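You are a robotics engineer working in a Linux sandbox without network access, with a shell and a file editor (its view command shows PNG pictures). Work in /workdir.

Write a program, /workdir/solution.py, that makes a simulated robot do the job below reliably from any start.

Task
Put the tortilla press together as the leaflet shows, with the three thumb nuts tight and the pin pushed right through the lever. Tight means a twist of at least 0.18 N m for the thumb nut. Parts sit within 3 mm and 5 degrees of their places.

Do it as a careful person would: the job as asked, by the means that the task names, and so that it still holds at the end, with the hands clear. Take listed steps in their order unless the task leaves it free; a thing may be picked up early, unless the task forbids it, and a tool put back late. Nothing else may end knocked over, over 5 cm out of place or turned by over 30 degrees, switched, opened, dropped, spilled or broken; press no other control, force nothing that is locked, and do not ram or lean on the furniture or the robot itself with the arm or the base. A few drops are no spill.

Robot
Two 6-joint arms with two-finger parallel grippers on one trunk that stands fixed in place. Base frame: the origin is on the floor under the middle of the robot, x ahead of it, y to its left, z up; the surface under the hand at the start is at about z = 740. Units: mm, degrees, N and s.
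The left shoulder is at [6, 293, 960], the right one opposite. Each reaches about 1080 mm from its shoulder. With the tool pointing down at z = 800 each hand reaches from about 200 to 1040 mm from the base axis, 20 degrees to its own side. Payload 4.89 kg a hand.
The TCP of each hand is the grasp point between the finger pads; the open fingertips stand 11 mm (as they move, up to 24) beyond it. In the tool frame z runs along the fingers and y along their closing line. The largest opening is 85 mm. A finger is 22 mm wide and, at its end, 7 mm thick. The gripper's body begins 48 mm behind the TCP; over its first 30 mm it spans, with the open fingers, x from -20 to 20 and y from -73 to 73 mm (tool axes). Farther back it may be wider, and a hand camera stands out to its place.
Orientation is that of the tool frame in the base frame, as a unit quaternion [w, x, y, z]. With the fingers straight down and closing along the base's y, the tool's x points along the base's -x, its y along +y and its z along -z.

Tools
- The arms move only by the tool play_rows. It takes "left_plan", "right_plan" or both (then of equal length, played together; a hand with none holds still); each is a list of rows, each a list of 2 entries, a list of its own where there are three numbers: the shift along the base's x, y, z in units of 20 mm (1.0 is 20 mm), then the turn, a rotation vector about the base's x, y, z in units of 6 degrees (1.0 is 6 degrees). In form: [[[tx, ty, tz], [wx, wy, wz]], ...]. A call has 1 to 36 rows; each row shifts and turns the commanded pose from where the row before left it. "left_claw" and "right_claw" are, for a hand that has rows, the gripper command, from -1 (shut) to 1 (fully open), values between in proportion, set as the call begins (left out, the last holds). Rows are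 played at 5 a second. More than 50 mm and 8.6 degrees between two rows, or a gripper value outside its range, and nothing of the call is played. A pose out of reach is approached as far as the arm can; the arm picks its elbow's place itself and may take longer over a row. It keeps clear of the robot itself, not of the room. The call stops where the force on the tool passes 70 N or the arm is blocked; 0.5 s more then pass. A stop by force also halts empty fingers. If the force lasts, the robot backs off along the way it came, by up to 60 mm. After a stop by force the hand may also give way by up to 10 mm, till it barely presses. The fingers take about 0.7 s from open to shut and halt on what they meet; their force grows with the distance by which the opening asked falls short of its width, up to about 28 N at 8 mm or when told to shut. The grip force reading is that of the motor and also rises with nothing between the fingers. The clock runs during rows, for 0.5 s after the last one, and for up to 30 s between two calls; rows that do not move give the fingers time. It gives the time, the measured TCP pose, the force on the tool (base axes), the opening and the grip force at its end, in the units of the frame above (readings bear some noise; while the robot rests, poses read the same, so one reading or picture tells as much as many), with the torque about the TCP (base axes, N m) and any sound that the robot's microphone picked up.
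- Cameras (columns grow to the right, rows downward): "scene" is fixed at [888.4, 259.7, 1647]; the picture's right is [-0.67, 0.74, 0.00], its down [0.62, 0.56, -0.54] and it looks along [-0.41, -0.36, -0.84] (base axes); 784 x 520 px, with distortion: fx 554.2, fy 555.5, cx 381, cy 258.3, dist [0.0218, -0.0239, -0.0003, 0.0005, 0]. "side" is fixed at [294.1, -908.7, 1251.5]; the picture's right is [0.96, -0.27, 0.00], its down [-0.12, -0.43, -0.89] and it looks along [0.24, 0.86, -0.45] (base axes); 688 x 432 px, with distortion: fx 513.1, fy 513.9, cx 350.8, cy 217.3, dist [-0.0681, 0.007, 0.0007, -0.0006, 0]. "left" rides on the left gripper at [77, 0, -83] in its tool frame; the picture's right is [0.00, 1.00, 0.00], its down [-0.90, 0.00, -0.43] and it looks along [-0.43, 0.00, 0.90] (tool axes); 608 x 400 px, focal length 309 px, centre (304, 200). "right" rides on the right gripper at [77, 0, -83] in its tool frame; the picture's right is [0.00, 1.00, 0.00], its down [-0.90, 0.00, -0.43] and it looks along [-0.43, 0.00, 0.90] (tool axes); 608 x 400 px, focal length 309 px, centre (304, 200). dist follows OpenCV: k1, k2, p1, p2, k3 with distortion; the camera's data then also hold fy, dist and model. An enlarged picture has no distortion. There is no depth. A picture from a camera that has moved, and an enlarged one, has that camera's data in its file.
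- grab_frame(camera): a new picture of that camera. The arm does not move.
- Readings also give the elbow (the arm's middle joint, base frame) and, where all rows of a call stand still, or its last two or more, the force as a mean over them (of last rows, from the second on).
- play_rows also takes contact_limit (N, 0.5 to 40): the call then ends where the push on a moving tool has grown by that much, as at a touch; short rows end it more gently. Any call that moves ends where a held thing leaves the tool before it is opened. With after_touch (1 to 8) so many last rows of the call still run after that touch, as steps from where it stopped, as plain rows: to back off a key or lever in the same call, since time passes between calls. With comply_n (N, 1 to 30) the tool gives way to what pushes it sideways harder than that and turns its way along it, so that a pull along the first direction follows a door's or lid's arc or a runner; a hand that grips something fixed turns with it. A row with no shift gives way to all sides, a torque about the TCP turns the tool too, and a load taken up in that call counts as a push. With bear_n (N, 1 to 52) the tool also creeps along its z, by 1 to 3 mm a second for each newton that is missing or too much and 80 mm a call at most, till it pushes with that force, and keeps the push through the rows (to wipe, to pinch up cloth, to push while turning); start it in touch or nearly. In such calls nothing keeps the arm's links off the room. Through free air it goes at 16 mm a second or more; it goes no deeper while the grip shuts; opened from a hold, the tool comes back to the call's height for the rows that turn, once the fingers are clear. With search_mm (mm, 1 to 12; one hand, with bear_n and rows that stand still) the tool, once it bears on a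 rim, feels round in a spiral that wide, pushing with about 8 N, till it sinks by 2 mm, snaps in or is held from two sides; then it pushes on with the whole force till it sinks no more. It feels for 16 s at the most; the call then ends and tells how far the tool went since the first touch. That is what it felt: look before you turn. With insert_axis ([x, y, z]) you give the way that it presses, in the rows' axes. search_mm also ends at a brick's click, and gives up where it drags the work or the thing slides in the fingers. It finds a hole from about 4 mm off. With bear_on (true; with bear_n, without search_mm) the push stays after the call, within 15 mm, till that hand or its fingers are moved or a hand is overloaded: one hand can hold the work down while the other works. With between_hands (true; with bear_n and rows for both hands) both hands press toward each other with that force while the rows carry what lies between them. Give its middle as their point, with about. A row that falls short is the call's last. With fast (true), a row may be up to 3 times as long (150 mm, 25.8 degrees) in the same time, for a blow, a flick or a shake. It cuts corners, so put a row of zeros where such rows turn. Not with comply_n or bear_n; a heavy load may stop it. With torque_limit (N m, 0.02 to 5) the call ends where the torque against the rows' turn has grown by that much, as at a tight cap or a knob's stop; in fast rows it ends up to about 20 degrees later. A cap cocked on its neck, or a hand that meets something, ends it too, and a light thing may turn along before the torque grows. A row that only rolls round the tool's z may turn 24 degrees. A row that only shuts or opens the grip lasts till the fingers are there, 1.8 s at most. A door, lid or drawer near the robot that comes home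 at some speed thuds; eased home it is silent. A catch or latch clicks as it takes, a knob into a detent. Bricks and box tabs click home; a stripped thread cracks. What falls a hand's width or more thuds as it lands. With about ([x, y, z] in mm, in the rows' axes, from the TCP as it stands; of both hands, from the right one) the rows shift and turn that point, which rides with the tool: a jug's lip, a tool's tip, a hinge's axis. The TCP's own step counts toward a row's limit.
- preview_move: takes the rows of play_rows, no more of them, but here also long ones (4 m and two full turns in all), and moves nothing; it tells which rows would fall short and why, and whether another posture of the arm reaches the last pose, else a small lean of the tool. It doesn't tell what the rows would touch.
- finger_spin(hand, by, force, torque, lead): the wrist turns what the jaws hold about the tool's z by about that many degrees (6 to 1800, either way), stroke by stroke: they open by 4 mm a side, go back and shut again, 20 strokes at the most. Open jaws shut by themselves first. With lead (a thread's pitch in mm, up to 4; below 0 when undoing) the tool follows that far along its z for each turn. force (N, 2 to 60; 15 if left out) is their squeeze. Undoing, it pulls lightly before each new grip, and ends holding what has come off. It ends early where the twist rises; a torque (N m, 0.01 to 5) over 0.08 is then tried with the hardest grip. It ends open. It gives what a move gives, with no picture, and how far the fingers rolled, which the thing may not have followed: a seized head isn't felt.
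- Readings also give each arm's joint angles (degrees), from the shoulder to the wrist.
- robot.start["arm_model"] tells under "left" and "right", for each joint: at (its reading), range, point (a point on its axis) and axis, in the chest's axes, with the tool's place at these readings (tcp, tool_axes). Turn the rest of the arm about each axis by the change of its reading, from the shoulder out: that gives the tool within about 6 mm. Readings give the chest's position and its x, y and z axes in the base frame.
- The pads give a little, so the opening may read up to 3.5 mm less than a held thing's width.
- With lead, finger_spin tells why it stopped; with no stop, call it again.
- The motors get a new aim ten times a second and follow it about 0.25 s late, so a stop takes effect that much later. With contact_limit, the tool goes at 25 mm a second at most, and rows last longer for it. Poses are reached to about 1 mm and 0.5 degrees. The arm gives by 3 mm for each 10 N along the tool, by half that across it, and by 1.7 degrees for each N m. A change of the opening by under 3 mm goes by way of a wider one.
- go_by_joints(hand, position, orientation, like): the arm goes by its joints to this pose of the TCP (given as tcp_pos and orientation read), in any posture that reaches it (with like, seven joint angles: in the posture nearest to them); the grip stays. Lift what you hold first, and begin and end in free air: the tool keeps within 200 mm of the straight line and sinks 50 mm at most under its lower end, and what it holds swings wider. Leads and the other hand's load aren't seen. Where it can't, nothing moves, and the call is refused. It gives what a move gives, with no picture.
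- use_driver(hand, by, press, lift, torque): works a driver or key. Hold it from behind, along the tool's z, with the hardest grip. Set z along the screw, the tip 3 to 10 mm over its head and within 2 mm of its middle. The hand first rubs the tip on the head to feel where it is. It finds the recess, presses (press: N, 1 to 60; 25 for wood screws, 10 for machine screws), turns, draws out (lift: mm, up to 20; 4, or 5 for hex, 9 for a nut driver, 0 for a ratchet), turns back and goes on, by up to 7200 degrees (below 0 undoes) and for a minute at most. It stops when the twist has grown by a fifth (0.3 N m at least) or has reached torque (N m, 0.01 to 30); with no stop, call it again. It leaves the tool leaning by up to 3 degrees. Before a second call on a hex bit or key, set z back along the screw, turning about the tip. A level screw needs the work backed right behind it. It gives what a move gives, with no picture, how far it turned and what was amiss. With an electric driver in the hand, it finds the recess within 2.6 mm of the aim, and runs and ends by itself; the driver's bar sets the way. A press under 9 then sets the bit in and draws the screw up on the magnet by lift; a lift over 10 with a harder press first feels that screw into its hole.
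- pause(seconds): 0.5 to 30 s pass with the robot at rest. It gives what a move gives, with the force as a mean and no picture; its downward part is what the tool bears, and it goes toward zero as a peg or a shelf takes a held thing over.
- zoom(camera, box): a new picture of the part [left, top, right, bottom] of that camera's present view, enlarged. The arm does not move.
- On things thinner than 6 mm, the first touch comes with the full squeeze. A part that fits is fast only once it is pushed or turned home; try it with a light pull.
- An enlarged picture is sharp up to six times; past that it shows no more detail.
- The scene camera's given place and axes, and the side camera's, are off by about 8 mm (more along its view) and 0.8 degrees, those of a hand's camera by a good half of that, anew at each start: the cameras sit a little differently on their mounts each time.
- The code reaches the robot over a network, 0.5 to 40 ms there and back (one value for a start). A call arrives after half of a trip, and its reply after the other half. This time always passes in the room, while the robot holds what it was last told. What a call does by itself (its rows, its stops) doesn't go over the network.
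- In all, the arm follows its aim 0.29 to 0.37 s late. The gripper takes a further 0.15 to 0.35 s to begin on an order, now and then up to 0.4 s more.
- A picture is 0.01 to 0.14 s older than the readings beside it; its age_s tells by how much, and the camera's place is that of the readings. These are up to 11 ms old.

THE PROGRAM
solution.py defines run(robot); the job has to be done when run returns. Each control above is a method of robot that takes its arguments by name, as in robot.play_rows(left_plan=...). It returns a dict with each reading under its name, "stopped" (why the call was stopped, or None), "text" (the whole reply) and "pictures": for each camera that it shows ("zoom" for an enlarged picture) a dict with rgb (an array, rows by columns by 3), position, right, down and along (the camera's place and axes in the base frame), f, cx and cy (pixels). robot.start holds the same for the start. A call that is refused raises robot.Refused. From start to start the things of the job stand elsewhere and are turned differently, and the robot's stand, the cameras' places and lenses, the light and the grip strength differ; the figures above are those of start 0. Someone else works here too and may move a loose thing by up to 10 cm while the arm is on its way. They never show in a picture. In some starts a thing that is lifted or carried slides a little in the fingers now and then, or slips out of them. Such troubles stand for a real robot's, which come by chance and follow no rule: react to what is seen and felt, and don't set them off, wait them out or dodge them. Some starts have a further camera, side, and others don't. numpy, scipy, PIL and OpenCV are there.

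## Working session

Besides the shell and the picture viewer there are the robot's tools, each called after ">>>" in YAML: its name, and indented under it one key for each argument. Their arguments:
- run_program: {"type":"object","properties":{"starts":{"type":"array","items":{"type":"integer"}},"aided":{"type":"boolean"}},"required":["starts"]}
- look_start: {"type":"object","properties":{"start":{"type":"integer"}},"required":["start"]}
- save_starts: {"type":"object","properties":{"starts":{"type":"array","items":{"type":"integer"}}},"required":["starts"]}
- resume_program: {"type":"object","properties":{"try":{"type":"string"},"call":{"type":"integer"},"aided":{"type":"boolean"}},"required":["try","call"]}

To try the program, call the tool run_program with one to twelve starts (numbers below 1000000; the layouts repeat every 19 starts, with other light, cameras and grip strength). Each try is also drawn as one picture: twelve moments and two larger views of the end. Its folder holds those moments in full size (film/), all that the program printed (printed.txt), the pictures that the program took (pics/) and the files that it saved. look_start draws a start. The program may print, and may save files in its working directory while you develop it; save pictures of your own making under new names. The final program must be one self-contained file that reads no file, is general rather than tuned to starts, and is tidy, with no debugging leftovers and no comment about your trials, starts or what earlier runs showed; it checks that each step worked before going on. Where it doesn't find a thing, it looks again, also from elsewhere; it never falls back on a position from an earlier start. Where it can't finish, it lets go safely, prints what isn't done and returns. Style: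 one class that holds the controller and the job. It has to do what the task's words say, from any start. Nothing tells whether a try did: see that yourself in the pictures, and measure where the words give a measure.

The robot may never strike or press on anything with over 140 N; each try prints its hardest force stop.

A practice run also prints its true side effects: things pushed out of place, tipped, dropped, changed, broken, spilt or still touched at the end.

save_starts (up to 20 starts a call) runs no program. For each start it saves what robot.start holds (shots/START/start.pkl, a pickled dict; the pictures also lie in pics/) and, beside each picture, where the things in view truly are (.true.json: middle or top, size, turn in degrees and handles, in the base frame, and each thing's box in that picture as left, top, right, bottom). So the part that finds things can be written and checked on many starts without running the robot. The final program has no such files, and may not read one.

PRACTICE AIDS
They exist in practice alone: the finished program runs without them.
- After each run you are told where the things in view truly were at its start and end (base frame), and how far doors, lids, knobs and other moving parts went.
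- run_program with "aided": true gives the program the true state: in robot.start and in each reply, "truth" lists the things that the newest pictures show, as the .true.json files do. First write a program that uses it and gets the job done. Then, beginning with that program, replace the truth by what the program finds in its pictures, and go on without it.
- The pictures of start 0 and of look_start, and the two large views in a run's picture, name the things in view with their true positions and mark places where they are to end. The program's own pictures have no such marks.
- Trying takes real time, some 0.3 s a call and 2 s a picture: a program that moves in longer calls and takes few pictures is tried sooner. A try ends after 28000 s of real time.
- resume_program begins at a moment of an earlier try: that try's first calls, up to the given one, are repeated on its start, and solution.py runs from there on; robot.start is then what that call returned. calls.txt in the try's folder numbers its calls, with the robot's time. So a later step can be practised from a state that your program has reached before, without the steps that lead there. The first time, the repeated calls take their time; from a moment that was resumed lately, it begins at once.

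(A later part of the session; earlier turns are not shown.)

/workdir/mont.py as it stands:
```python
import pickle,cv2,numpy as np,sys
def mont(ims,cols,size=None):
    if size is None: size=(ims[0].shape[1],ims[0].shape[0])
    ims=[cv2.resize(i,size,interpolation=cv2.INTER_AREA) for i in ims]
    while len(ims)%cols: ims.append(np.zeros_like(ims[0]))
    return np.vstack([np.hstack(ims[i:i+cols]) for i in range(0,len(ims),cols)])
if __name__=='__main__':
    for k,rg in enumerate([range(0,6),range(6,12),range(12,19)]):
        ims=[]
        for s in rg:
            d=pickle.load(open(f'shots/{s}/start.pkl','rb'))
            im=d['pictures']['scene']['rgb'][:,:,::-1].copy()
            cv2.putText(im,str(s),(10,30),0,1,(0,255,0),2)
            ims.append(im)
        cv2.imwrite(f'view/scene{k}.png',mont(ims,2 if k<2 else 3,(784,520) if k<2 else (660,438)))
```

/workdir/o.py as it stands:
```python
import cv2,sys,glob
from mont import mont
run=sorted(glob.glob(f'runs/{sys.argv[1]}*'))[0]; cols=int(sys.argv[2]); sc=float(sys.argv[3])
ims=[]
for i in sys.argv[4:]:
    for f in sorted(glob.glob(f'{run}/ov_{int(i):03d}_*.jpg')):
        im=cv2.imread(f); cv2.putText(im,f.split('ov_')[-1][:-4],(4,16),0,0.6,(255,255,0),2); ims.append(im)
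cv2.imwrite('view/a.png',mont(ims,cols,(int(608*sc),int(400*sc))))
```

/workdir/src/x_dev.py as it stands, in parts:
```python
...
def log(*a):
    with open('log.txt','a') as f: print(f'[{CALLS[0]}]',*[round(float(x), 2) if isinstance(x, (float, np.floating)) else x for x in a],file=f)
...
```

```bash
cd /workdir; cat > lg.sh <<'E'
f=$(ls -d runs/$1* | head -1); grep -v "settled" $f/log.txt | sed 's/np.float64//g; s/  */ /g' | cut -c1-${W:-200}
E
sh lg.sh 023 | head -150
```

```text
[11] seek base [(0.58, [493.0, 24.0, 773.0], 0)]
[23] calibrated right 6 [493.8 17. 740. ][ 0. -0. -1.6] [-2.1 1.3 1.3][ 0.1 -0.4 0. ] [(0.87), (0.83), (0.87), (0.78), (0.87), (0.83)]
[34] seek base [(0.65, [494.0, 10.0, 773.0], 0)]
[46] calibrated left 6 [493.2 15.9 741.7][-0. -0. -1.1] [ 0.7 -0.2 -4.2][ 0.1 0.9 -0.4] [(0.88), (0.83), (0.89), (0.89), (0.9), (0.85)]
[46] leaflet 0.47 [727.1 -22.4 741.7][-0. -0. -9.4]
[46] seek wide board [(0.53, [501.0, -219.0, 746.0], 0), (0.49, [440.0, -218.0, 746.0], 0), (0.36, [523.0, -219.0, 746.0], 0)]
[46] seek narrow board [(0.44, [445.0, 253.0, 746.0], 0), (0.4, [458.0, 254.0, 746.0], 0), (0.39, [503.0, -209.0, 746.0], 0)]
[46] seek wide board [(0.53, [501.0, -219.0, 746.0], 0), (0.49, [440.0, -218.0, 746.0], 0), (0.36, [523.0, -219.0, 746.0], 0)]
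[46] seek narrow board [(0.53, [494.0, 255.0, 746.0], 0), (0.46, [840.0, 13.0, 746.0], 0), (0.45, [444.0, 254.0, 746.0], 0)]
[46] seek plate [(0.64, [447.0, 253.0, 777.0], 1), (0.58, [448.0, 253.0, 781.0], 2), (0.58, [449.0, 252.0, 773.0], 3)]
[46] seek lever [(0.69, [548.0, -395.0, 753.0], 88), (0.66, [548.0, -395.0, 753.0], 4), (0.63, [548.0, -395.0, 754.0], 2)]
[46] seek fork [(0.7, [616.0, -194.0, 790.0], 0), (0.48, [618.0, -195.0, 783.0], 2), (0.45, [618.0, -194.0, 780.0], 7)]
[46] seek block [(0.7, [609.0, 258.0, 757.0], 1), (0.68, [609.0, 258.0, 757.0], 2), (0.68, [608.0, 258.0, 758.0], 5)]
[46] seek first nut [(0.6, [494.0, -114.0, 760.0], 3), (0.59, [494.0, -114.0, 760.0], 3), (0.59, [494.0, -114.0, 760.0], 2)]
[46] seek second nut [(0.56, [425.0, -233.0, 760.0], 3), (0.56, [425.0, -233.0, 757.0], 4), (0.55, [360.0, -203.0, 759.0], 9)]
[46] seek third nut [(0.57, [360.0, -202.0, 758.0], 6), (0.57, [359.0, -202.0, 758.0], 5), (0.56, [359.0, -201.0, 758.0], 1)]
[46] seek pin [(0.57, [259.0, 46.0, 749.0], 17), (0.56, [263.0, 45.0, 766.0], 24), (0.54, [259.0, 38.0, 752.0], 20)]
[46] ROUND plate 1 left
[50] press [493.1 15.7 741.7][ 0. -0. -1.1] 0.86 moved [-0.08 -0.16 0. 0.02 0.02 0.03]
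[54] find plate [429.6 251.9 749. ][ 0.2 -0.6 2. ] [(0.8)] merit 0.8 off 1.92
[54] misses plate along [16.71 17.7 17.43] across 246.94 
[54] grasp plate slant 0.62 askew 0.0 dislike 0.0 yaw -88.01
[57] before plate 0.77 [-0.37 0.04 0.65 0.41 -0.01 0.21]
[61] grip plate SLID 0.29 0.68 0.69 [ 0.36 -0.09 0.12 0.06 -0.11 -0.41] [ 1.82 -0.33 20.64 -0.04 -1.29 0.39]
[65] check press 0.82 519
[66] grip plate firm 0.69 0.73 0.73 [-0.5 -0.01 0.06 -0.03 0.39 -0.24] [-0.88 -0.05 0.05 -0.04 0.87 -0.55]
[71] stop stopped in row 12 (left hand): the force on the tool changed by as much as was asked; the commanded pose now l [493.64 12.84 835.77] [0.7, 0.0, -3.9] 29.8
[71] pushed plate lacking 0.96 [0.7, 0.0, -3.9] [0.01, -0.01, 0.0]
[73] ROUND plate 2 left
[77] press [493.2 15.6 741.7][-0. -0. -1.1] 0.83 moved [ 0.04 -0.13 -0. -0. 0. 0.01]
[81] find plate [481.9 14.3 765.6][ 0.3 -0.2 -0.8] [(0.68)] merit 0.71 off 2.5
[81] misses plate along [1.11 1.11 1.11] across 1.69 [[0.6, -1.2, -1.1], [0.8, -1.5, -1.1], [0.4, -1.5, -1.1]]
[81] ROUND block 1 left
[85] press [493.1 15.6 741.7][ 0. -0. -1.1] 0.84 moved [-0.07 -0.01 0. 0. -0. -0. ]
[89] find block [608.7 257.5 755.8][ 0.2 -0.1 2.1] [(0.93), (0.74)] merit 0.92 off 1.86
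[89] misses block along [32.76 32.76 32.76] across 244.84 
[89] grasp block slant 0.0 askew 0.0 dislike 0.0 yaw -87.93
[92] before block 0.92 [-0.23 0.42 1.13 0.11 -0.14 -0.04]
[97] grip block firm 0.87 0.88 0.89 [ 0.45 -0.22 -0.81 0.03 -0.18 -0.11] [ 0.67 -0.25 -1.2 0.12 0.11 -0.18]
[101] check press 0.52 354
[102] grip block firm 0.86 0.86 0.92 [ 0.14 -0.02 -0.27 0.02 0.22 -0.04] [ 0.21 -0.03 -0.4 0.05 0.32 -0.05]
[106] stop stopped in row 5 (left hand): the force on the tool changed by as much as was asked; the commanded pose now li [597.33 12.96 830.94] [0.0, 1.0, -0.9] 54.7
[106] pushed block lacking 26.54 [0.0, 1.0, -0.9] [-0.01, 0.02, 0.02]
[107] remedy {'comply_n': 2} lacking 10.35 [-0.6, -0.3, -0.6] []
[108] stop stopped in row 7 (left hand): the force on the tool changed by as much as was asked; the commanded pose now li [597.23 12.56 805.84] [0.8, -0.2, -0.2] 54.7
[108] pushed block lacking 1.45 [0.8, -0.2, -0.2] [0.01, 0.0, -0.04]
[110] ROUND block 2 left
[115] press [493. 15.5 741.7][-0. 0. -1.1] 0.81 moved [-0.13 -0.07 -0. -0. 0. -0.02]
[119] find block [597.1 12.6 788.8][ 0.2 -0.3 -1. ] [(0.92), (0.73)] merit 0.89 off 1.23
[119] misses block along [-0.28 -0.29 -0.28] across 0.96 [[0.2, -0.9, 0.3], [0.1, -0.9, 0.3], [0.1, -1.0, 0.3]]
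[119] ROUND first nut 1 left
[124] press [493.6 17.3 740. ][ 0. -0. -1.6] 0.79 moved [ 0.69 1.85 -1.7 0. -0. -0.55]
[128] find first nut [ 494.4 -113.8 756.8][ 0.7 2.5 37.2] [(0.83), (0.52)] merit 0.86 off 2.76
[128] misses first nut along [50.38 50.38] across 171.13 
[128] grasp first nut slant 0.0 askew 0.0 dislike 0.0 yaw 22.17
[131] before first nut 0.78 [ 0.59 0.16 -1.04 -0.86 1.88 -0.08]
[135] grip first nut firm 0.82 0.83 0.8 [-0.7 -0. 0.2 -0.11 1.07 0.05] [-0.85 0.04 0.49 -0.32 1.67 0.08]
[139] check press 0.7 529
[140] grip first nut firm 0.76 0.76 0.82 [-0.08 0.03 0.19 -0.04 0.43 -0.01] [-0.17 0.04 0.34 -0.14 0.62 -0.05]
[144] stop stopped in row 8 (right hand): the force on the tool changed by as much as was asked; the commanded pose now l [606.57 14.1 826.33] [0.4, 0.4, -0.2] 27.1
[144] pushed first nut lacking 0.62 [0.4, 0.4, -0.2] [-0.01, -0.04, 0.0]
[146] ROUND first nut 2 right
[151] press [493.5 17.5 740. ][-0. -0. -1.6] 0.78 moved [-0.12 0.21 0. -0. -0. 0.05]
[155] find first nut [607.2 15. 808. ][ -1.7 1.7 -121.1] [(0.78), (0.48)] merit 0.8 off 0.99
[155] misses first nut along [-0.8 -0.8] across 0.99 [[-0.8, 0.6, 0.8], [-0.8, 0.6, 0.8]]
[155] tighten first nut yaw 60 0.25 height 0.8
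[157] before first nut 0.78 [-0.23 0.07 -0.67 -1.91 1.04 0.18]
[221] stop stopped in row 8 (right hand): the torque grew by the amount asked; the commanded pose is now the measured one [609.08 14.48 826.58] [1.2, 1.3, 0.2] 28.1
[223] spin 30 ['fingers rolled: 50.0', 'strokes: 2']
[225] stop stopped in row 4 (right hand): the torque grew by the amount asked; the commanded pose is now the measured one [606.98 14.08 825.88] [-0.3, -0.3, -0.1] 27.4
[227] spin 31 ['fingers rolled: 50.0', 'strokes: 2']
[229] stop stopped in row 4 (right hand): the torque grew by the amount asked; the commanded pose is now the measured one [607.58 14.88 826.38] [-0.8, 0.4, 0.1] 26.9
[231] spin 32 ['fingers rolled: 36.0', 'strokes: 2', 'stopped: the twist at the wrist rose to the torque asked for']
[232] ROUND first nut 3 right
[237] press [493.7 17.6 740. ][ 0. -0. -1.6] 0.8 moved [ 0.13 0.07 -0. 0. 0. 0.02]
[241] find first nut [607.4 14.8 801.4][ 0.7 2.2 95.1] [(0.77), (0.5)] merit 0.79 off 6.61
[249] seek first nut []
[270] seek first nut []
[270] TROUBLE the first nut can't be found
[270] ROUND first nut 4 left
[274] press [492.6 15.8 741.7][ 0. -0. -1.] 0.86 moved [-1.02 -1.8 1.7 0. -0. 0.52]
[278] find first nut [606.8 13.3 803.2][ 0.8 2.2 96.1] [(0.82), (0.52)] merit 0.81 off 6.6
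[286] seek first nut []
[307] seek first nut []
[307] TROUBLE the first nut can't be found
[307] ROUND first nut 5 right
[311] press [493.8 17.8 740. ][ 0. -0. -1.8] 0.7 moved [ 1.14 2. -1.7 -0. 0. -0.76]
[315] find first nut [607.5 14.8 801.4][ 1.3 1.4 65.3] [(0.79), (0.51)] merit 0.81 off 6.68
[323] seek first nut []
[344] seek first nut []
[344] TROUBLE the first nut can't be found
[344] ROUND first nut 6 left
[348] press [492.9 16. 741.7][ 0. -0. -1.2] 0.77 moved [-0.9 -1.79 1.7 0. -0. 0.57]
[352] find first nut [606.9 13.4 803.1][ 1.7 2.2 96.3] [(0.81), (0.52)] merit 0.82 off 6.66
[360] seek first nut []
[381] seek first nut []
[381] TROUBLE the first nut can't be found
[381] ROUND first nut 7 right
[385] press [493.5 17.6 740. ][ 0. -0. -1.5] 0.79 moved [ 0.65 1.57 -1.7 0. -0. -0.31]
[389] find first nut [607.2 14.7 801.6][ 0.6 2.3 95.3] [(0.79), (0.51)] merit 0.79 off 6.45
[397] seek first nut []
[418] seek first nut []
[418] TROUBLE the first nut can't be found
[418] ROUND first nut 8 left
[422] press [492.9 15.5 741.7][ 0. -0. -1.1] 0.82 moved [-0.63 -2.09 1.7 -0. 0. 0.48]
[426] find first nut [606.7 13.5 803. ][ 3. 0.1 96.1] [(0.81), (0.52)] merit 0.8 off 6.7
[434] seek first nut []
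[455] seek first nut []
[455] TROUBLE the first nut can't be found
[455] ROUND first nut 9 right
[459] press [493.6 17.5 740. ][ 0. -0. -1.5] 0.77 moved [ 0.69 2.02 -1.7 0. -0. -0.48]
[463] find first nut [607.3 14.8 801.7][ 1.3 1.6 95.6] [(0.78), (0.49)] merit 0.8 off 6.34
[471] seek first nut []
[492] seek first nut []
[492] TROUBLE the first nut can't be found
[492] ROUND first nut 10 left
[496] press [492.7 15.8 741.7][ 0. -0. -1.1] 0.86 moved [-0.86 -1.7 1.7 -0. -0. 0.48]
[500] find first nut [606.9 13.5 802.9][-1.2 2.2 95.2] [(0.81), (0.52)] merit 0.8 off 6.9
[508] seek first nut []
[529] seek first nut []
[529] TROUBLE the first nut can't be found
[530] END cpu 86.32
```

```bash
cd /workdir; sed -i "s/ov_{int(i):03d}_\*.jpg/ov_{int(i):03d}_*.jpg/" o.py; python3 o.py 023 4 0.65 $(seq 1 10) 15 17
```

```text
(no output)
```

View /workdir/view/a.png

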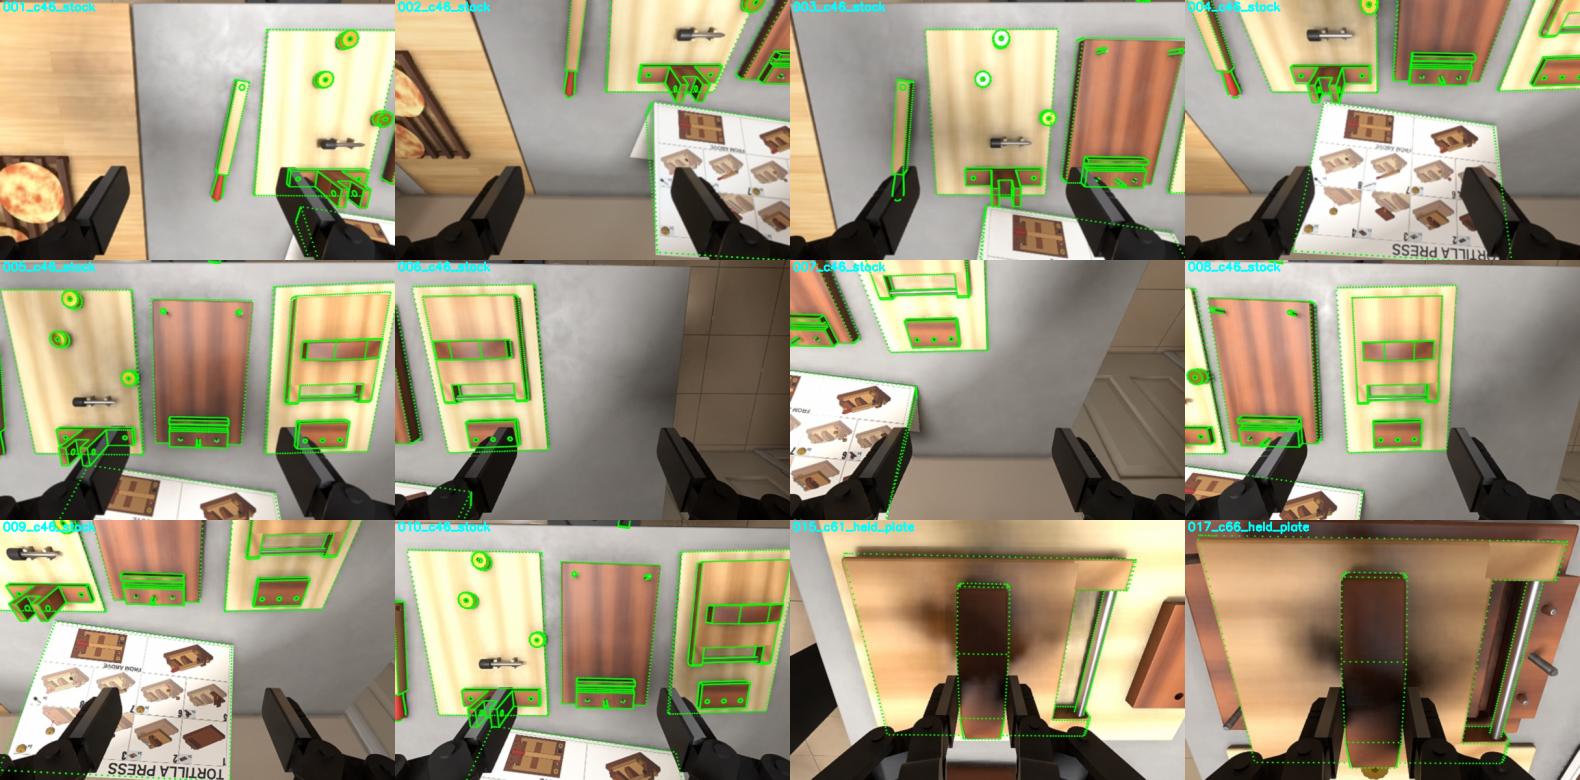

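```bash
cd /workdir && ls && wc -l src/*.py && cat src/h_ctl.py
```

```text
ba.py
cal0.pkl
data
devlib.py
dv.py
exp1.py
exp2.py
exp3.py
exp3a.py
exp3b.py
exp4.py
exp5.py
geo.pkl
geo.py
geo2.py
lg.sh
m.py
main_dev.py
mk.sh
mont.py
o.py
pics
runs
shots
solution.py
src
src_old
start0
t1.py
t10.py
t2.py
t3.py
t4.py
t5.py
t6.py
t7.py
t8.py
t9.py
view
  186 src/a_geom.py
  109 src/b_models.py
  105 src/c_edges.py
  284 src/d_search.py
   47 src/e_room.py
   52 src/f_arm.py
   66 src/g_plan.py
  626 src/h_ctl.py
   32 src/x_dev.py
 1507 total

# ---------------------------------------------------------------- the controller

OPEN = 85            # the widest gap, mm
TALLEST = 105        # no part stands higher than this over the table
MOST_LEAN = 50       # of a hand that sets a part down, degrees
STROKE = 70          # of the wrist on a nut, degrees
TWIST = 0.3          # to which the nuts are tightened, N m
ROUNDS = 10          # of looking and acting, for each step


class PressBuilder:
    """Follows the leaflet. Each round looks at the press and the step's part, and does what is still lacking.

    Whatever isn't as it should be raises RuntimeError, and the round begins anew.
    """

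    def __init__(self, robot):
        self.robot, self.reading = robot, robot.start
        chest = frame(*np.array(robot.start["chest axes"]), robot.start["chest position"])
        self.arms = [SimpleNamespace(side=side, sign=sign, chain=arm_chain(robot.start["arm_model"][side], chest),
                                     f=robot.start["pictures"][side]["f"], mount=np.eye(4), bias=np.zeros(6),
                                     size=np.array(robot.start["pictures"][side]["rgb"].shape[1::-1]),
                                     cast=grey_cast(robot.start["pictures"][side]["rgb"]), table=740.0)
                     for side, sign in (("right", -1), ("left", 1))]
        self.arm = self.arms[1]
        self.poses = {}             # where each thing was last seen
        self.riding = {"base"}      # what goes along when the base moves
        self.tight, self.done = set(), set()
        self.load = None
        self.on_table = None
        self.troubles = 0
        self.chance = np.random.default_rng(0)

    # ------------------------------------------------------------ readings and moves

    def read_pose(self):
        w, x, y, z = self.reading[self.arm.side + "_orientation"]
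        return frame(*Rotation.from_quat([x, y, z, w]).as_matrix().T, self.reading[self.arm.side + "_tcp_pos"])

    def tool(self):
        """The tool's pose, with the reading's offset from the hand camera's place taken out."""
        pose = self.read_pose()
        return nudge(pose, self.arm.bias, pose[:3, 3])

    def gap(self):
        return self.reading[self.arm.side + "_finger_gap"]

    def grips(self, width):
        return abs(self.gap() - width) < 4.5 and self.reading[self.arm.side + "_gripper_force"] > 8

    def play(self, rows, gap=None, **options):
        """Plays rows for the working hand; gap is the opening to ask for. Tells why it stopped early, if it did."""
        if gap is not None:
            options[self.arm.side + "_claw"] = float(np.clip(2 * gap / OPEN - 1, -1, 1))
        for first in range(0, len(rows), 36):
            self.reading = self.robot.play_rows(**{self.arm.side + "_plan": rows[first:first + 36]}, **options)
            if self.reading["stopped"]:
                log('    stop', self.reading["stopped"][:110], self.tool()[:3, 3], self.reading[self.arm.side + "_contact_force"], self.gap())  # dev
                break
        if self.load and not self.grips(self.load.width):
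            name, self.poses[self.load.name] = self.load.name, self.tool() @ self.load.held
            self.load = None
            raise RuntimeError(f"the {name} slipped out of the fingers")
        return self.reading["stopped"]

    def move(self, *poses, gap=None, mm=40.0):
        """Goes through the poses in free air."""
        if self.play(rows_along([self.tool(), *poses], mm) + [STILL] * 2, gap):
            raise RuntimeError("the arm was stopped on its way")

    def feel(self, goal, limit=8, mm=5.0, **options):
        """Goes slowly toward the goal; tells whether it got there without meeting anything."""
        return not self.play(rows_along([self.tool(), goal], mm, 3) + [STILL] * 2, contact_limit=limit, **options)

    def travel(self, goal, gap=None):
        """Goes up, over all that stands in the way, and gently down to the goal."""
        here, chain = self.tool(), self.arm.chain
        start = np.array(self.reading[self.arm.side + "_joint angles"])[list(JOINTS)]
        end = joints_for(chain, goal)
        if end is None:
            raise RuntimeError("a pose is out of reach")
        count = int(max(np.linalg.norm(goal[:3, 3] - here[:3, 3]) / 36, np.abs(end - start).max() / 6.5)) + 1
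        path = [here]
        for share in np.arange(1, count) / count:
            path.append(forward(chain, start + share * (end - start))[0])
            path[-1][:3, 3] = here[:3, 3] + share * (goal[:3, 3] - here[:3, 3])
        path.append(goal)
        heights, points = self.skyline(), self.outline(max(gap or 0, self.gap()))
        level = max(pose[2, 3] + self.lift_needed(pose, points, heights) for pose in path)
        path = [shift(0, 0, max(0, level - pose[2, 3])) @ pose for pose in path]
        if level > here[2, 3] + 2:
            self.move(path[0], mm=25)
        self.move(*path[1:], gap=gap)
        if level > goal[2, 3] + 0.5 and not self.feel(goal):
            raise RuntimeError("the hand met something on its way down")

    def settle(self, goal, point=(0, 0, 0), way=np.zeros(3), within=0.55):
        """Corrects the tool's pose till a point that rides with it is where the goal puts it, across way."""
        for attempt in range(6):
            miss = twist_between(self.tool(), goal, point)
            miss[:3] -= way * (miss[:3] @ way)
            if np.linalg.norm(miss[:3]) < within + 0.05 * attempt and np.abs(miss[3:]).max() < 0.47:
                break
            miss[3:] *= np.abs(miss[3:]) > 0.3
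            self.move(nudge(self.tool(), 0.7 * miss, carry(self.tool(), point)), mm=5)
        log('    settled', attempt, miss)  # dev

    def park(self):
        self.travel(shift(470, 490 * self.arm.sign, self.arm.table + 310) @ DOWN, OPEN)

    def use(self, arm):
        if arm is not self.arm:
            self.park()
            self.arm = arm

    # ------------------------------------------------------------ what is in the way

    def things(self, *without):
        """The solids and poses of all that is known to stand on the table."""
        without += (self.load.name,) if self.load else ()
        return [(PARTS[name].solids, pose) for name, pose in self.poses.items() if name not in without]

    def outline(self, gap):
        """Points all over the hand and its load, in the tool's frame."""
        points = hand_shape(min(round(gap), OPEN)).outline
        return np.vstack([points, carry(self.load.held, PARTS[self.load.name].outline)]) if self.load else points

    def skyline(self):
        """The heights to keep above. A load goes low, so that it has not far to fall."""
        heights = relief(self.things(), self.arm.table, 24)
        if self.load and all(name in self.poses for name in LOOSE):
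            return heights + 16
        return np.maximum(heights, self.arm.table + TALLEST) + 16

    @staticmethod
    def lift_needed(tool, points, heights):
        points = carry(tool, points)
        return (heights[cell(points)] - points[:, 2]).max()

    def awkwardness(self, tool, gaps, things):
        """What speaks against a pose of the hand at these openings; endless if it is out of reach or touches."""
        points = carry(tool, np.vstack([hand_shape(round(gap)).outline for gap in gaps]))
        if clearance(points, things, self.arm.table) < 1.2:
            return np.inf
        angles = joints_for(self.arm.chain, tool)
        if angles is None:
            return np.inf
        return abs(angles[5]) / 150 + 0.6 * max(0, 5 - clearance(points + 4 * Z, things, self.arm.table))

    # ------------------------------------------------------------ looking

    def picture(self, points=None):
        """A view from the working hand's camera, enlarged round these points if any are given."""
        arm, box = self.arm, None
        if points is not None:
            whole = SimpleNamespace(pose=self.tool() @ CAMERA @ arm.mount, f=arm.f, centre=arm.size / 2)
            pixels = np.clip(project(whole, points), 0, arm.size)
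            share = max(((np.ptp(pixels, axis=0) + 30) / arm.size).max(), 0.2)
            if share < 0.85:
                corner = np.clip((pixels.min(0) + pixels.max(0) - share * arm.size) / 2, 0, arm.size * (1 - share))
                box = [int(v) for v in (*corner, *(corner + share * arm.size))]
        reply = self.robot.zoom(camera=arm.side, box=box) if box else self.robot.grab_frame(camera=arm.side)
        view = make_view(reply["pictures"]["zoom" if box else arm.side], arm.mount)
        view.tool, view.cast = view.told @ inv(CAMERA), arm.cast
        view.blockers = [(hand_shape(min(round(self.gap()), OPEN)).in_view, view.tool)]
        arm.bias = twist_between(self.read_pose(), view.tool, np.zeros(3))
        return study(view)

    def look_from(self, poses, count, points=None):
        """Pictures from the first count of these poses that are within reach and clear."""
        views, heights, hand = [], self.skyline(), self.outline(OPEN)
        for pose in poses:
            pose = shift(0, 0, max(0, self.lift_needed(pose, hand, heights) + 1)) @ pose
            if len(views) < count and joints_for(self.arm.chain, pose) is not None:
                self.travel(pose, OPEN)
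                views.append(self.picture(points))
        return views

    def look_at(self, target, distance, count=2, points=None):
        """Pictures of a place from several sides, which change after each trouble."""
        aside = (0, 30, -30)[self.troubles % 3]
        sides = ((-45, 28), (45, 28), (0, 12), (0, 42), (-90, 28), (90, 28), (-20, 50), (20, 50))
        return self.look_from([viewpoint(target, yaw + aside, pitch, distance) for yaw, pitch in sides], count, points)

    def survey(self):
        """Pictures of the working hand's half of the table."""
        aside, table = (0, 25, -25)[self.troubles % 3], self.arm.table
        plan = [(520, 450, 14, 400), (780, 360, 42, 520), (520, 220, 14, 400), (780, 90, 42, 520), (520, -20, 14, 400)]
        return self.look_from([viewpoint(np.array([x, self.arm.sign * y, table]), aside, pitch, distance)
                               for x, y, pitch, distance in plan], len(plan))

    def places(self, name, without=(), near=None):
        """Points on which a thing may rest: all over the table, or near a point."""
        heights = relief(self.things(name, *without), self.arm.table)
        area = self.on_table if near is None else self.on_table & (np.linalg.norm(GRID - near[:2], axis=2) < 230)
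        places = [np.insert(GRID[area], 2, self.arm.table + rise, axis=1) for rise in PARTS[name].perches]
        raised = area & (heights > self.arm.table + 12) & (name in LOOSE)
        return np.vstack([*places, np.column_stack([GRID[raised], heights[raised]])])

    def seek(self, name, views, without=(), near=None):
        """The poses in which the views may show a thing, best first."""
        without = (*without, "pin's rest")
        places = self.places(name, without, near)
        if not (views and len(places)):
            return []
        found = [pair for pair in search(name, views, places, self.things(name, *without)) if pair[0] > 0.25]
        log('  seek', name, [(round(m, 2), carry(T, PARTS[name].middle).round().tolist(), round(lean(T[:3, 2]))) for m, T in found[:3]])  # dev
        return found

    def guesses(self, name, without=()):
        """Where a thing may be: where it was last, then what a look round there shows, then the whole table."""
        if name in self.poses:
            yield self.poses[name]
            last = np.r_[self.poses[name][:2, 3], self.arm.table + 15]
            for _, pose in self.seek(name, self.look_at(last, 360, 4), without, last)[:2]:
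                yield pose
        views = self.survey()
        self.use(self.other_arm())
        for _, pose in self.seek(name, views + self.survey(), without)[:3]:
            yield pose

    def other_arm(self):
        return self.arms[self.arm is self.arms[0]]

    def arm_for(self, pose):
        """The arm on the side of the press where something lies; the working one for what is near the middle."""
        aside = pose[1, 3] - self.poses["base"][1, 3]
        return self.arm if abs(aside) < 190 else self.arms[int(aside > 0)]

    def find(self, name):
        """Measures a part's pose from close by."""
        model, others = PARTS[name], self.things(name, "pin's rest")
        for guess in self.guesses(name):
            self.use(self.arm_for(guess))
            views = self.look_at(carry(guess, model.middle), 250, points=carry(guess, model.corners))
            tilt = 150 / model.size
            spreads = [3, 3, 3, tilt + 1, tilt + 1, 2 * tilt + 1]
            pose = refine(name, guess, views, spreads, others)
            fits = [pose, *(refine(name, pose @ twin, views, spreads, others) for twin in model.twins)]
            pose = max(fits, key=lambda other: support(model, other, views, others))
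            log('  find', name, show(pose), [round(support(model, T, views, others), 2) for T in fits], 'merit', merit(name, pose, views, others), 'off', np.linalg.norm(carry(pose, model.middle) - carry(guess, model.middle)))  # dev
            save(name, views, [(model, pose)])  # dev
            if support(model, pose, views, others) > 0.5 and not crowded(model, pose[None], others)[0]:
                self.poses[name] = tidy(name, pose)
                return
        raise RuntimeError(f"the {name} can't be found")

    def find_press(self, step):
        """Measures the base's pose, from over the step's seat; the plate, once on, tells where to look for it."""
        model, known = PARTS["base"], dict(self.poses)
        sign = "plate" if "plate" in self.done else "base"
        for guess in self.guesses(sign, tuple(self.riding)):
            guess = guess @ inv(known[sign]) @ known["base"]
            guess = shift(guess[:2, 3], self.arm.table) @ turn(Z, heading(guess[:3, 0]))
            self.poses.update({name: guess @ inv(known["base"]) @ known[name] for name in self.riding})
            views = self.look_at(carry(guess, (0.5 * step.seat[0, 3], 0, 30)), 280, points=carry(guess, model.corners))
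            others = self.things("base", *BOARDS)
            pose = refine("base", guess, views, [4, 4, 0.01, 0.01, 0.01, 1.5], others)
            log('  press', show(pose), support(model, pose, views, others), 'moved', twist_between(known["base"], pose, np.zeros(3)))  # dev
            save('base', views[:1], [(model, pose)])  # dev
< truncated lines 312-394 >
... + 12), things)
            if cost == np.inf or joints_for(self.arm.chain, tool @ shift(0, 0, -60)) is None:
                return np.inf
            if clearance(carry(tool, hand_shape(grasp.width + 12).outline), own, self.arm.table) < 1.2:
                return np.inf
            return cost + 8 * (self.placing(step, inv(grasp.tool), grasp.width) is None)

        return cheapest(options, extra)

    def resting_place(self, step):
        """The tool's pose for setting the load down on a free spot, as nearly upright as the hand can turn it."""
        model, held, here = PARTS[self.load.name], self.load.held, self.tool()
        held = min((held @ same for same in model.same), key=lambda pose: pose[2, 2])
        heights, things = relief(self.things(), self.arm.table, 15), self.things()
        spots = [carry(self.poses[board], (x, y, 8)) for board in BOARDS if board in self.poses
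                 for x in range(-100, 101, 40) for y in (-50, 0, 50)] + [self.load.came_from]
        gaps = (self.load.width, self.load.width + 10)
        points = np.vstack([carry(held, model.corners), *(hand_shape(gap).corners - 0.5 * Z for gap in gaps)])
        askew = lean(-held[:3, 2])
        axis = unit(np.cross(-Z, held[:3, 2]) + 1e-6 * Y)
        options = []
        for slant in {min(askew, most) for most in (MOST_LEAN + 5, MOST_LEAN - 5, 30, 0)}:
            upright = turn_onto(turn(axis, slant)[:3, :3] @ -Z, Z)
            low = min(carry(upright, points[:len(model.corners)])[:, 2].min() - 0.5,
                      carry(upright, points[len(model.corners):])[:, 2].min() - 2.5)
            for spin, spot in itertools.product(turns(Z, 12), spots):
                tool = spin @ upright
                tool[:3, 3] = spot - np.r_[carry(tool @ held, model.middle)[:2], low]
                cost = (askew - slant) / 4 + np.linalg.norm(tool[:2, 3] - here[:2, 3]) / 100 + self.chance.uniform(0, 0.3)
                if self.load.name in ("plate", "block", "lever"):
                    cost += np.linalg.norm(turn_between(tool @ held, self.seat(step))) / 60
                options.append((cost, (tool, spot[2])))

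        def extra(option):
            tool, floor = option
            if heights[cell(carry(tool @ held, model.outline))].max() > floor + 3:
                return np.inf
            return self.awkwardness(tool, gaps, things)

        return (cheapest(options, extra) or (None,))[0]

    # ------------------------------------------------------------ handling

    def reach_for(self, name, goal, gap):
        """Brings the open fingers round a part, after a last look that it is still there."""
        model, pose = PARTS[name], self.poses[name]
        self.travel(goal @ shift(0, 0, -45), gap)
        view, others = self.picture(carry(pose, model.corners)), self.things(name, "pin's rest")
        seen = fit(model, pose, [view], (2.5, 2, 1.5, 1), stiffness([1, 1, 1, 1, 1, 1]), others)
        log('  before', name, support(model, seen, [view], others), twist_between(pose, seen, model.middle))  # dev
        save('before ' + name, [view], [(model, seen)])  # dev
        if support(model, seen, [view], others) < 0.33 or np.linalg.norm(twist_between(pose, seen, model.middle)[:3]) > 4:
            raise RuntimeError(f"the {name} is no longer where it was")
        self.settle(goal @ shift(0, 0, -45), way=goal[:3, 2], within=1.5)
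        if not self.feel(goal, 6):
            raise RuntimeError(f"the fingers met something by the {name}")
        self.settle(goal, within=1.0)

    def pick(self, step, grasp):
        name = step.name
        goal = self.poses[name] @ grasp.tool
        log('  grasp', name, 'slant', lean(-goal[:3, 2]), 'askew', grasp.askew, 'dislike', grasp.dislike, 'yaw', heading(-goal[:3, 0]))  # dev
        self.reach_for(name, goal, grasp.width + 12)
        off = twist_between(np.eye(4), inv(self.tool()) @ goal, np.zeros(3)) * [1, 0, 1, 0, 1, 0]
        self.play([STILL] * 3, 0)
        if not self.grips(grasp.width):
            raise RuntimeError(f"the fingers didn't close on the {name} as they should")
        under = carry(self.poses[name], PARTS[name].corners)
        self.load = SimpleNamespace(name=name, width=grasp.width, held=nudge(inv(grasp.tool), off, np.zeros(3)),
                                    came_from=np.r_[under[:, :2].mean(0), under[:, 2].min()])
        self.riding.discard(name)

    def check_grip(self):
        """Measures whether the load has slid in the fingers."""
        name, model = self.load.name, PARTS[self.load.name]
        views = [self.picture(carry(self.tool() @ self.load.held, model.corners))]
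        guess, axes = views[0].tool @ self.load.held, views[0].tool[:3, :3]
        firm = fit(model, guess, views, (2, 1.5, 1, 1), stiffness([0.3, 0.3, 0.2, 0.2, 0.3, 0.3], axes))
        slid = refine(name, guess, views, [4, 0.4, 4, 0.4, 6, 0.6], axes=axes)
        pose = slid if merit(name, slid, views) > merit(name, firm, views) + 0.04 else firm
        log('  grip', name, 'SLID' if pose is slid else 'firm', merit(name, firm, views), merit(name, slid, views), support(model, pose, views), twist_between(self.load.held, inv(views[0].tool) @ firm, model.middle), twist_between(self.load.held, inv(views[0].tool) @ slid, model.middle))  # dev
        save('held ' + name, views, [(model, pose)])  # dev
        if support(model, pose, views) < 0.35:
            raise RuntimeError(f"the {name} sits badly in the fingers")
        self.load.held = inv(views[0].tool) @ pose

    def check_press(self):
        """Makes sure, from where the hand is, that the press still stands where it was measured."""
        view = self.picture()
        view.blockers.append((PARTS[self.load.name].solids, view.tool @ self.load.held))
        hits = count = 0
        for name in self.riding:
            model, others = PARTS[name], self.things(name, *BOARDS)
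            pose = fit(model, self.poses[name], [view], (2, 1.5, 1), stiffness([0.6, 0.6, 0.6, 0.2, 0.2, 0.2]), others)
            match = match_edges(model, pose, view, 2.0, others)
            if match:
                hits += len(match.miss) * support(model, pose, [view], others)
                count += len(match.miss)
        log('  check press', hits / max(count, 1), count)  # dev
        save('hover', [view], [(PARTS[n], self.poses[n]) for n in self.riding])  # dev
        if count > 30 and hits < 0.3 * count:
            raise RuntimeError("the press is no longer where it was")

    def let_go(self):
        """Opens the fingers a little and draws them back."""
        load, self.load = self.load, None
        self.poses[load.name] = self.tool() @ load.held
        self.play([STILL] * 3, load.width + 7)
        self.move(self.tool() @ shift(0, 0, -40), mm=10)

    def set_down(self, step):
        goal = self.resting_place(step)
        if goal is None:
            raise RuntimeError(f"there is no free spot for the {self.load.name}")
        log('  set down', self.load.name, show(goal @ self.load.held), 'slant', lean(-goal[:3, 2]))  # dev
        self.travel(shift(0, 0, 14) @ goal)
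        self.feel(goal, 5, mm=3)
        name = self.load.name
        self.let_go()
        self.poses[name] = tidy(name, self.poses[name])

    def seat_goal(self, step):
        goal = self.placing(step, self.load.held, self.load.width)
        if goal is None:
            raise RuntimeError(f"the {step.name} can't be seated as it is held")
        return goal

    def hover(self, step):
        """Carries the load to just off its seat, and lines it up."""
        back = -self.way(step) * step.hover
        self.travel(shift(1.15 * back) @ self.seat_goal(step))
        self.check_press()
        self.check_grip()
        goal = shift(back) @ self.seat_goal(step)
        if np.abs(twist_between(self.tool(), goal, np.zeros(3))[3:]).max() > 20:
            self.travel(goal)
        elif not self.feel(goal):
            raise RuntimeError(f"the {step.name} met something off its seat")
        self.settle(goal, carry(self.load.held, step.lead), self.way(step))

    def lacking(self, step):
        """How far the load has still to go to its seat."""
        return (carry(self.seat(step), step.lead) - carry(self.tool() @ self.load.held, step.lead)) @ self.way(step)

    def push_home(self, step):
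        """Takes the load along its way to the seat; where it catches, gives way to the side, then feels round."""
        way = self.way(step)
        for remedy in ({"comply_n": 2}, {"search_mm": 3}, {"comply_n": 2}, None):
            self.feel(shift(way * (self.lacking(step) + 3)) @ self.tool(), 5, mm=2)
            log('  pushed', step.name, 'lacking', self.lacking(step), self.reading[self.arm.side + "_contact_force"], self.reading[self.arm.side + "_torque"])  # dev
            if self.lacking(step) < 2.2:
                return
            if remedy:
                self.play([STILL] * 8, bear_n=5, insert_axis=way.tolist(), **remedy)
                log('  remedy', remedy, 'lacking', self.lacking(step), self.reading[self.arm.side + "_contact_force"], note(self.reading))  # dev
        self.feel(shift(way * (self.lacking(step) - step.hover)) @ self.tool(), 25)
        raise RuntimeError(f"the {step.name} doesn't go home")

    def tighten(self, step):
        """Screws a nut down stroke by stroke, and gives it the last twist with the hardest grip."""
        name, seat = step.name, self.seat(step)
        height = np.clip(self.poses[name][2, 3] - seat[2, 3], -THREAD, 2)

        def grip_pose(yaw, height):
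            return shift(seat[:3, 3] + (height + tip_reach(27) + 0.3) * Z) @ turn(Z, yaw) @ DOWN

        things = self.things(name)
        cost = {yaw: self.awkwardness(grip_pose(yaw, -THREAD + 1), (27, 42), things) for yaw in range(-180, 180, 10)}
        sweeps = {first: max(cost[wrap(first - back)] for back in range(0, STROKE + 1, 10)) for first in cost}
        first = min(sweeps, key=sweeps.get)
        if sweeps[first] == np.inf:
            raise RuntimeError(f"there is no room to turn the {name}")
        log('  tighten', name, 'yaw', first, sweeps[first], 'height', height)  # dev
        self.reach_for(name, grip_pose(first, height), 38)
        for stroke in range(45):
            stiff = self.play([STILL] + [[[0, 0, 0], [0, 0, -STROKE / 42]]] * 7, 0, torque_limit=0.1)
            if not self.grips(27):
                raise RuntimeError(f"the fingers lost the {name}")
            height = max(height - STROKE / 360, -THREAD)
            self.play([STILL] + rows_along([self.tool(), grip_pose(first, height)], degrees=20) + [STILL] * 2, 36)
            if stiff:
                self.reading = self.robot.finger_spin(hand=self.arm.side, by=50, lead=1.0, torque=TWIST, force=60)
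                log('  spin', stroke, note(self.reading))  # dev
                if "torque asked for" in (self.reading["stopped"] or ""):
                    self.tight.add(name)
                    break
                self.move(grip_pose(first, height), gap=36)
        self.move(self.tool() @ shift(0, 0, -40), mm=10)

    # ------------------------------------------------------------ the job

    def work(self, step):
        """One round of a step. Tells whether the step is found to be done."""
        name = step.name
        if name in self.poses and name not in self.riding:
            self.use(self.arms[int(self.poses[name][1, 3] > self.poses["base"][1, 3])] if not self.troubles
                     else self.arm_for(self.poses[name]))
        self.find_press(step)
        arm = self.arm
        self.find(name)
        if self.arm is not arm:
            self.find_press(step)
        misses = self.misses(step)
        along = misses @ step.way
        across = np.linalg.norm(misses - np.outer(along, step.way), axis=1).max()
        log('  misses', name, 'along', along, 'across', across, misses.round(1).tolist() if across < 10 else '')  # dev
        if name in NUTS and across < 2.5 and -4 < along.mean() < THREAD + 3:
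            self.riding.add(name)
            if name in self.tight and along.mean() > THREAD - 2.5:
                return True
            self.tight.discard(name)
            self.tighten(step)
            return False
        if np.linalg.norm(misses * [1, 1, 0.75], axis=1).max() < step.within:
            self.riding.add(name)
            return True
        grasp = self.choose_grasp(step)
        if grasp is None:
            self.use(self.other_arm())
            raise RuntimeError(f"the {name} can't be gripped where it lies")
        self.pick(step, grasp)
        if not (name == "pin" and across < 5 and along.mean() > -step.hover):
            if not self.feel(shift(0, 0, 20) @ self.tool(), 20):
                self.let_go()
                raise RuntimeError(f"the {name} doesn't come free")
            self.check_grip()
            if self.placing(step, self.load.held, grasp.width) is None:
                self.set_down(step)
                return False
            self.hover(step)
        self.push_home(step)
        self.let_go()
        self.riding.add(name)
        return False

    def attempt(self, action, *arguments):
        """The action's result, or None if it met trouble."""
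        try:
            return action(*arguments)
        except (RuntimeError, self.robot.Refused) as trouble:
            print("Trouble:", trouble)
            log('TROUBLE', trouble)  # dev
            self.troubles += 1

    def empty_hand(self, step):
        """After trouble: sets down what is held, and draws the hand back."""
        if self.load:
            self.attempt(self.set_down, step)
        if self.load:
            self.feel(shift(0, 0, -200) @ self.tool(), 5)
            self.let_go()
        elif self.tool()[2, 3] < self.arm.table + TALLEST + 30:
            self.play([STILL] * 3, max(self.gap(), 30) + 6)
            self.feel(self.tool() @ shift(0, 0, -40), 25)

    def prepare(self):
        views = []
        for arm in self.arms:
            self.use(arm)
            views += self.calibrate()
        self.take_stock(views)
        return True

    def assemble(self, first=0):
        index, rounds = first, [0] * len(STEPS)
        while index < len(STEPS) and rounds[index] < ROUNDS:
            step = STEPS[index]
            rounds[index] += 1
            log('ROUND', step.name, rounds[index], self.arm.side); checkpoint(self, index)  # dev
            outcome = self.attempt(self.work, step)
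            if outcome:
                self.done.add(step.name)
                index, self.troubles = index + 1, 0
            elif outcome is None:
                self.attempt(self.empty_hand, step)

    def run(self):
        if any(self.attempt(self.prepare) for _ in range(3)):
            self.troubles = 0
            self.assemble()
        self.attempt(self.park)
        left = [step.name for step in STEPS if step.name not in self.done]
        print("Not done: " + ", ".join(left) + "." if left else "The press is together.")
```

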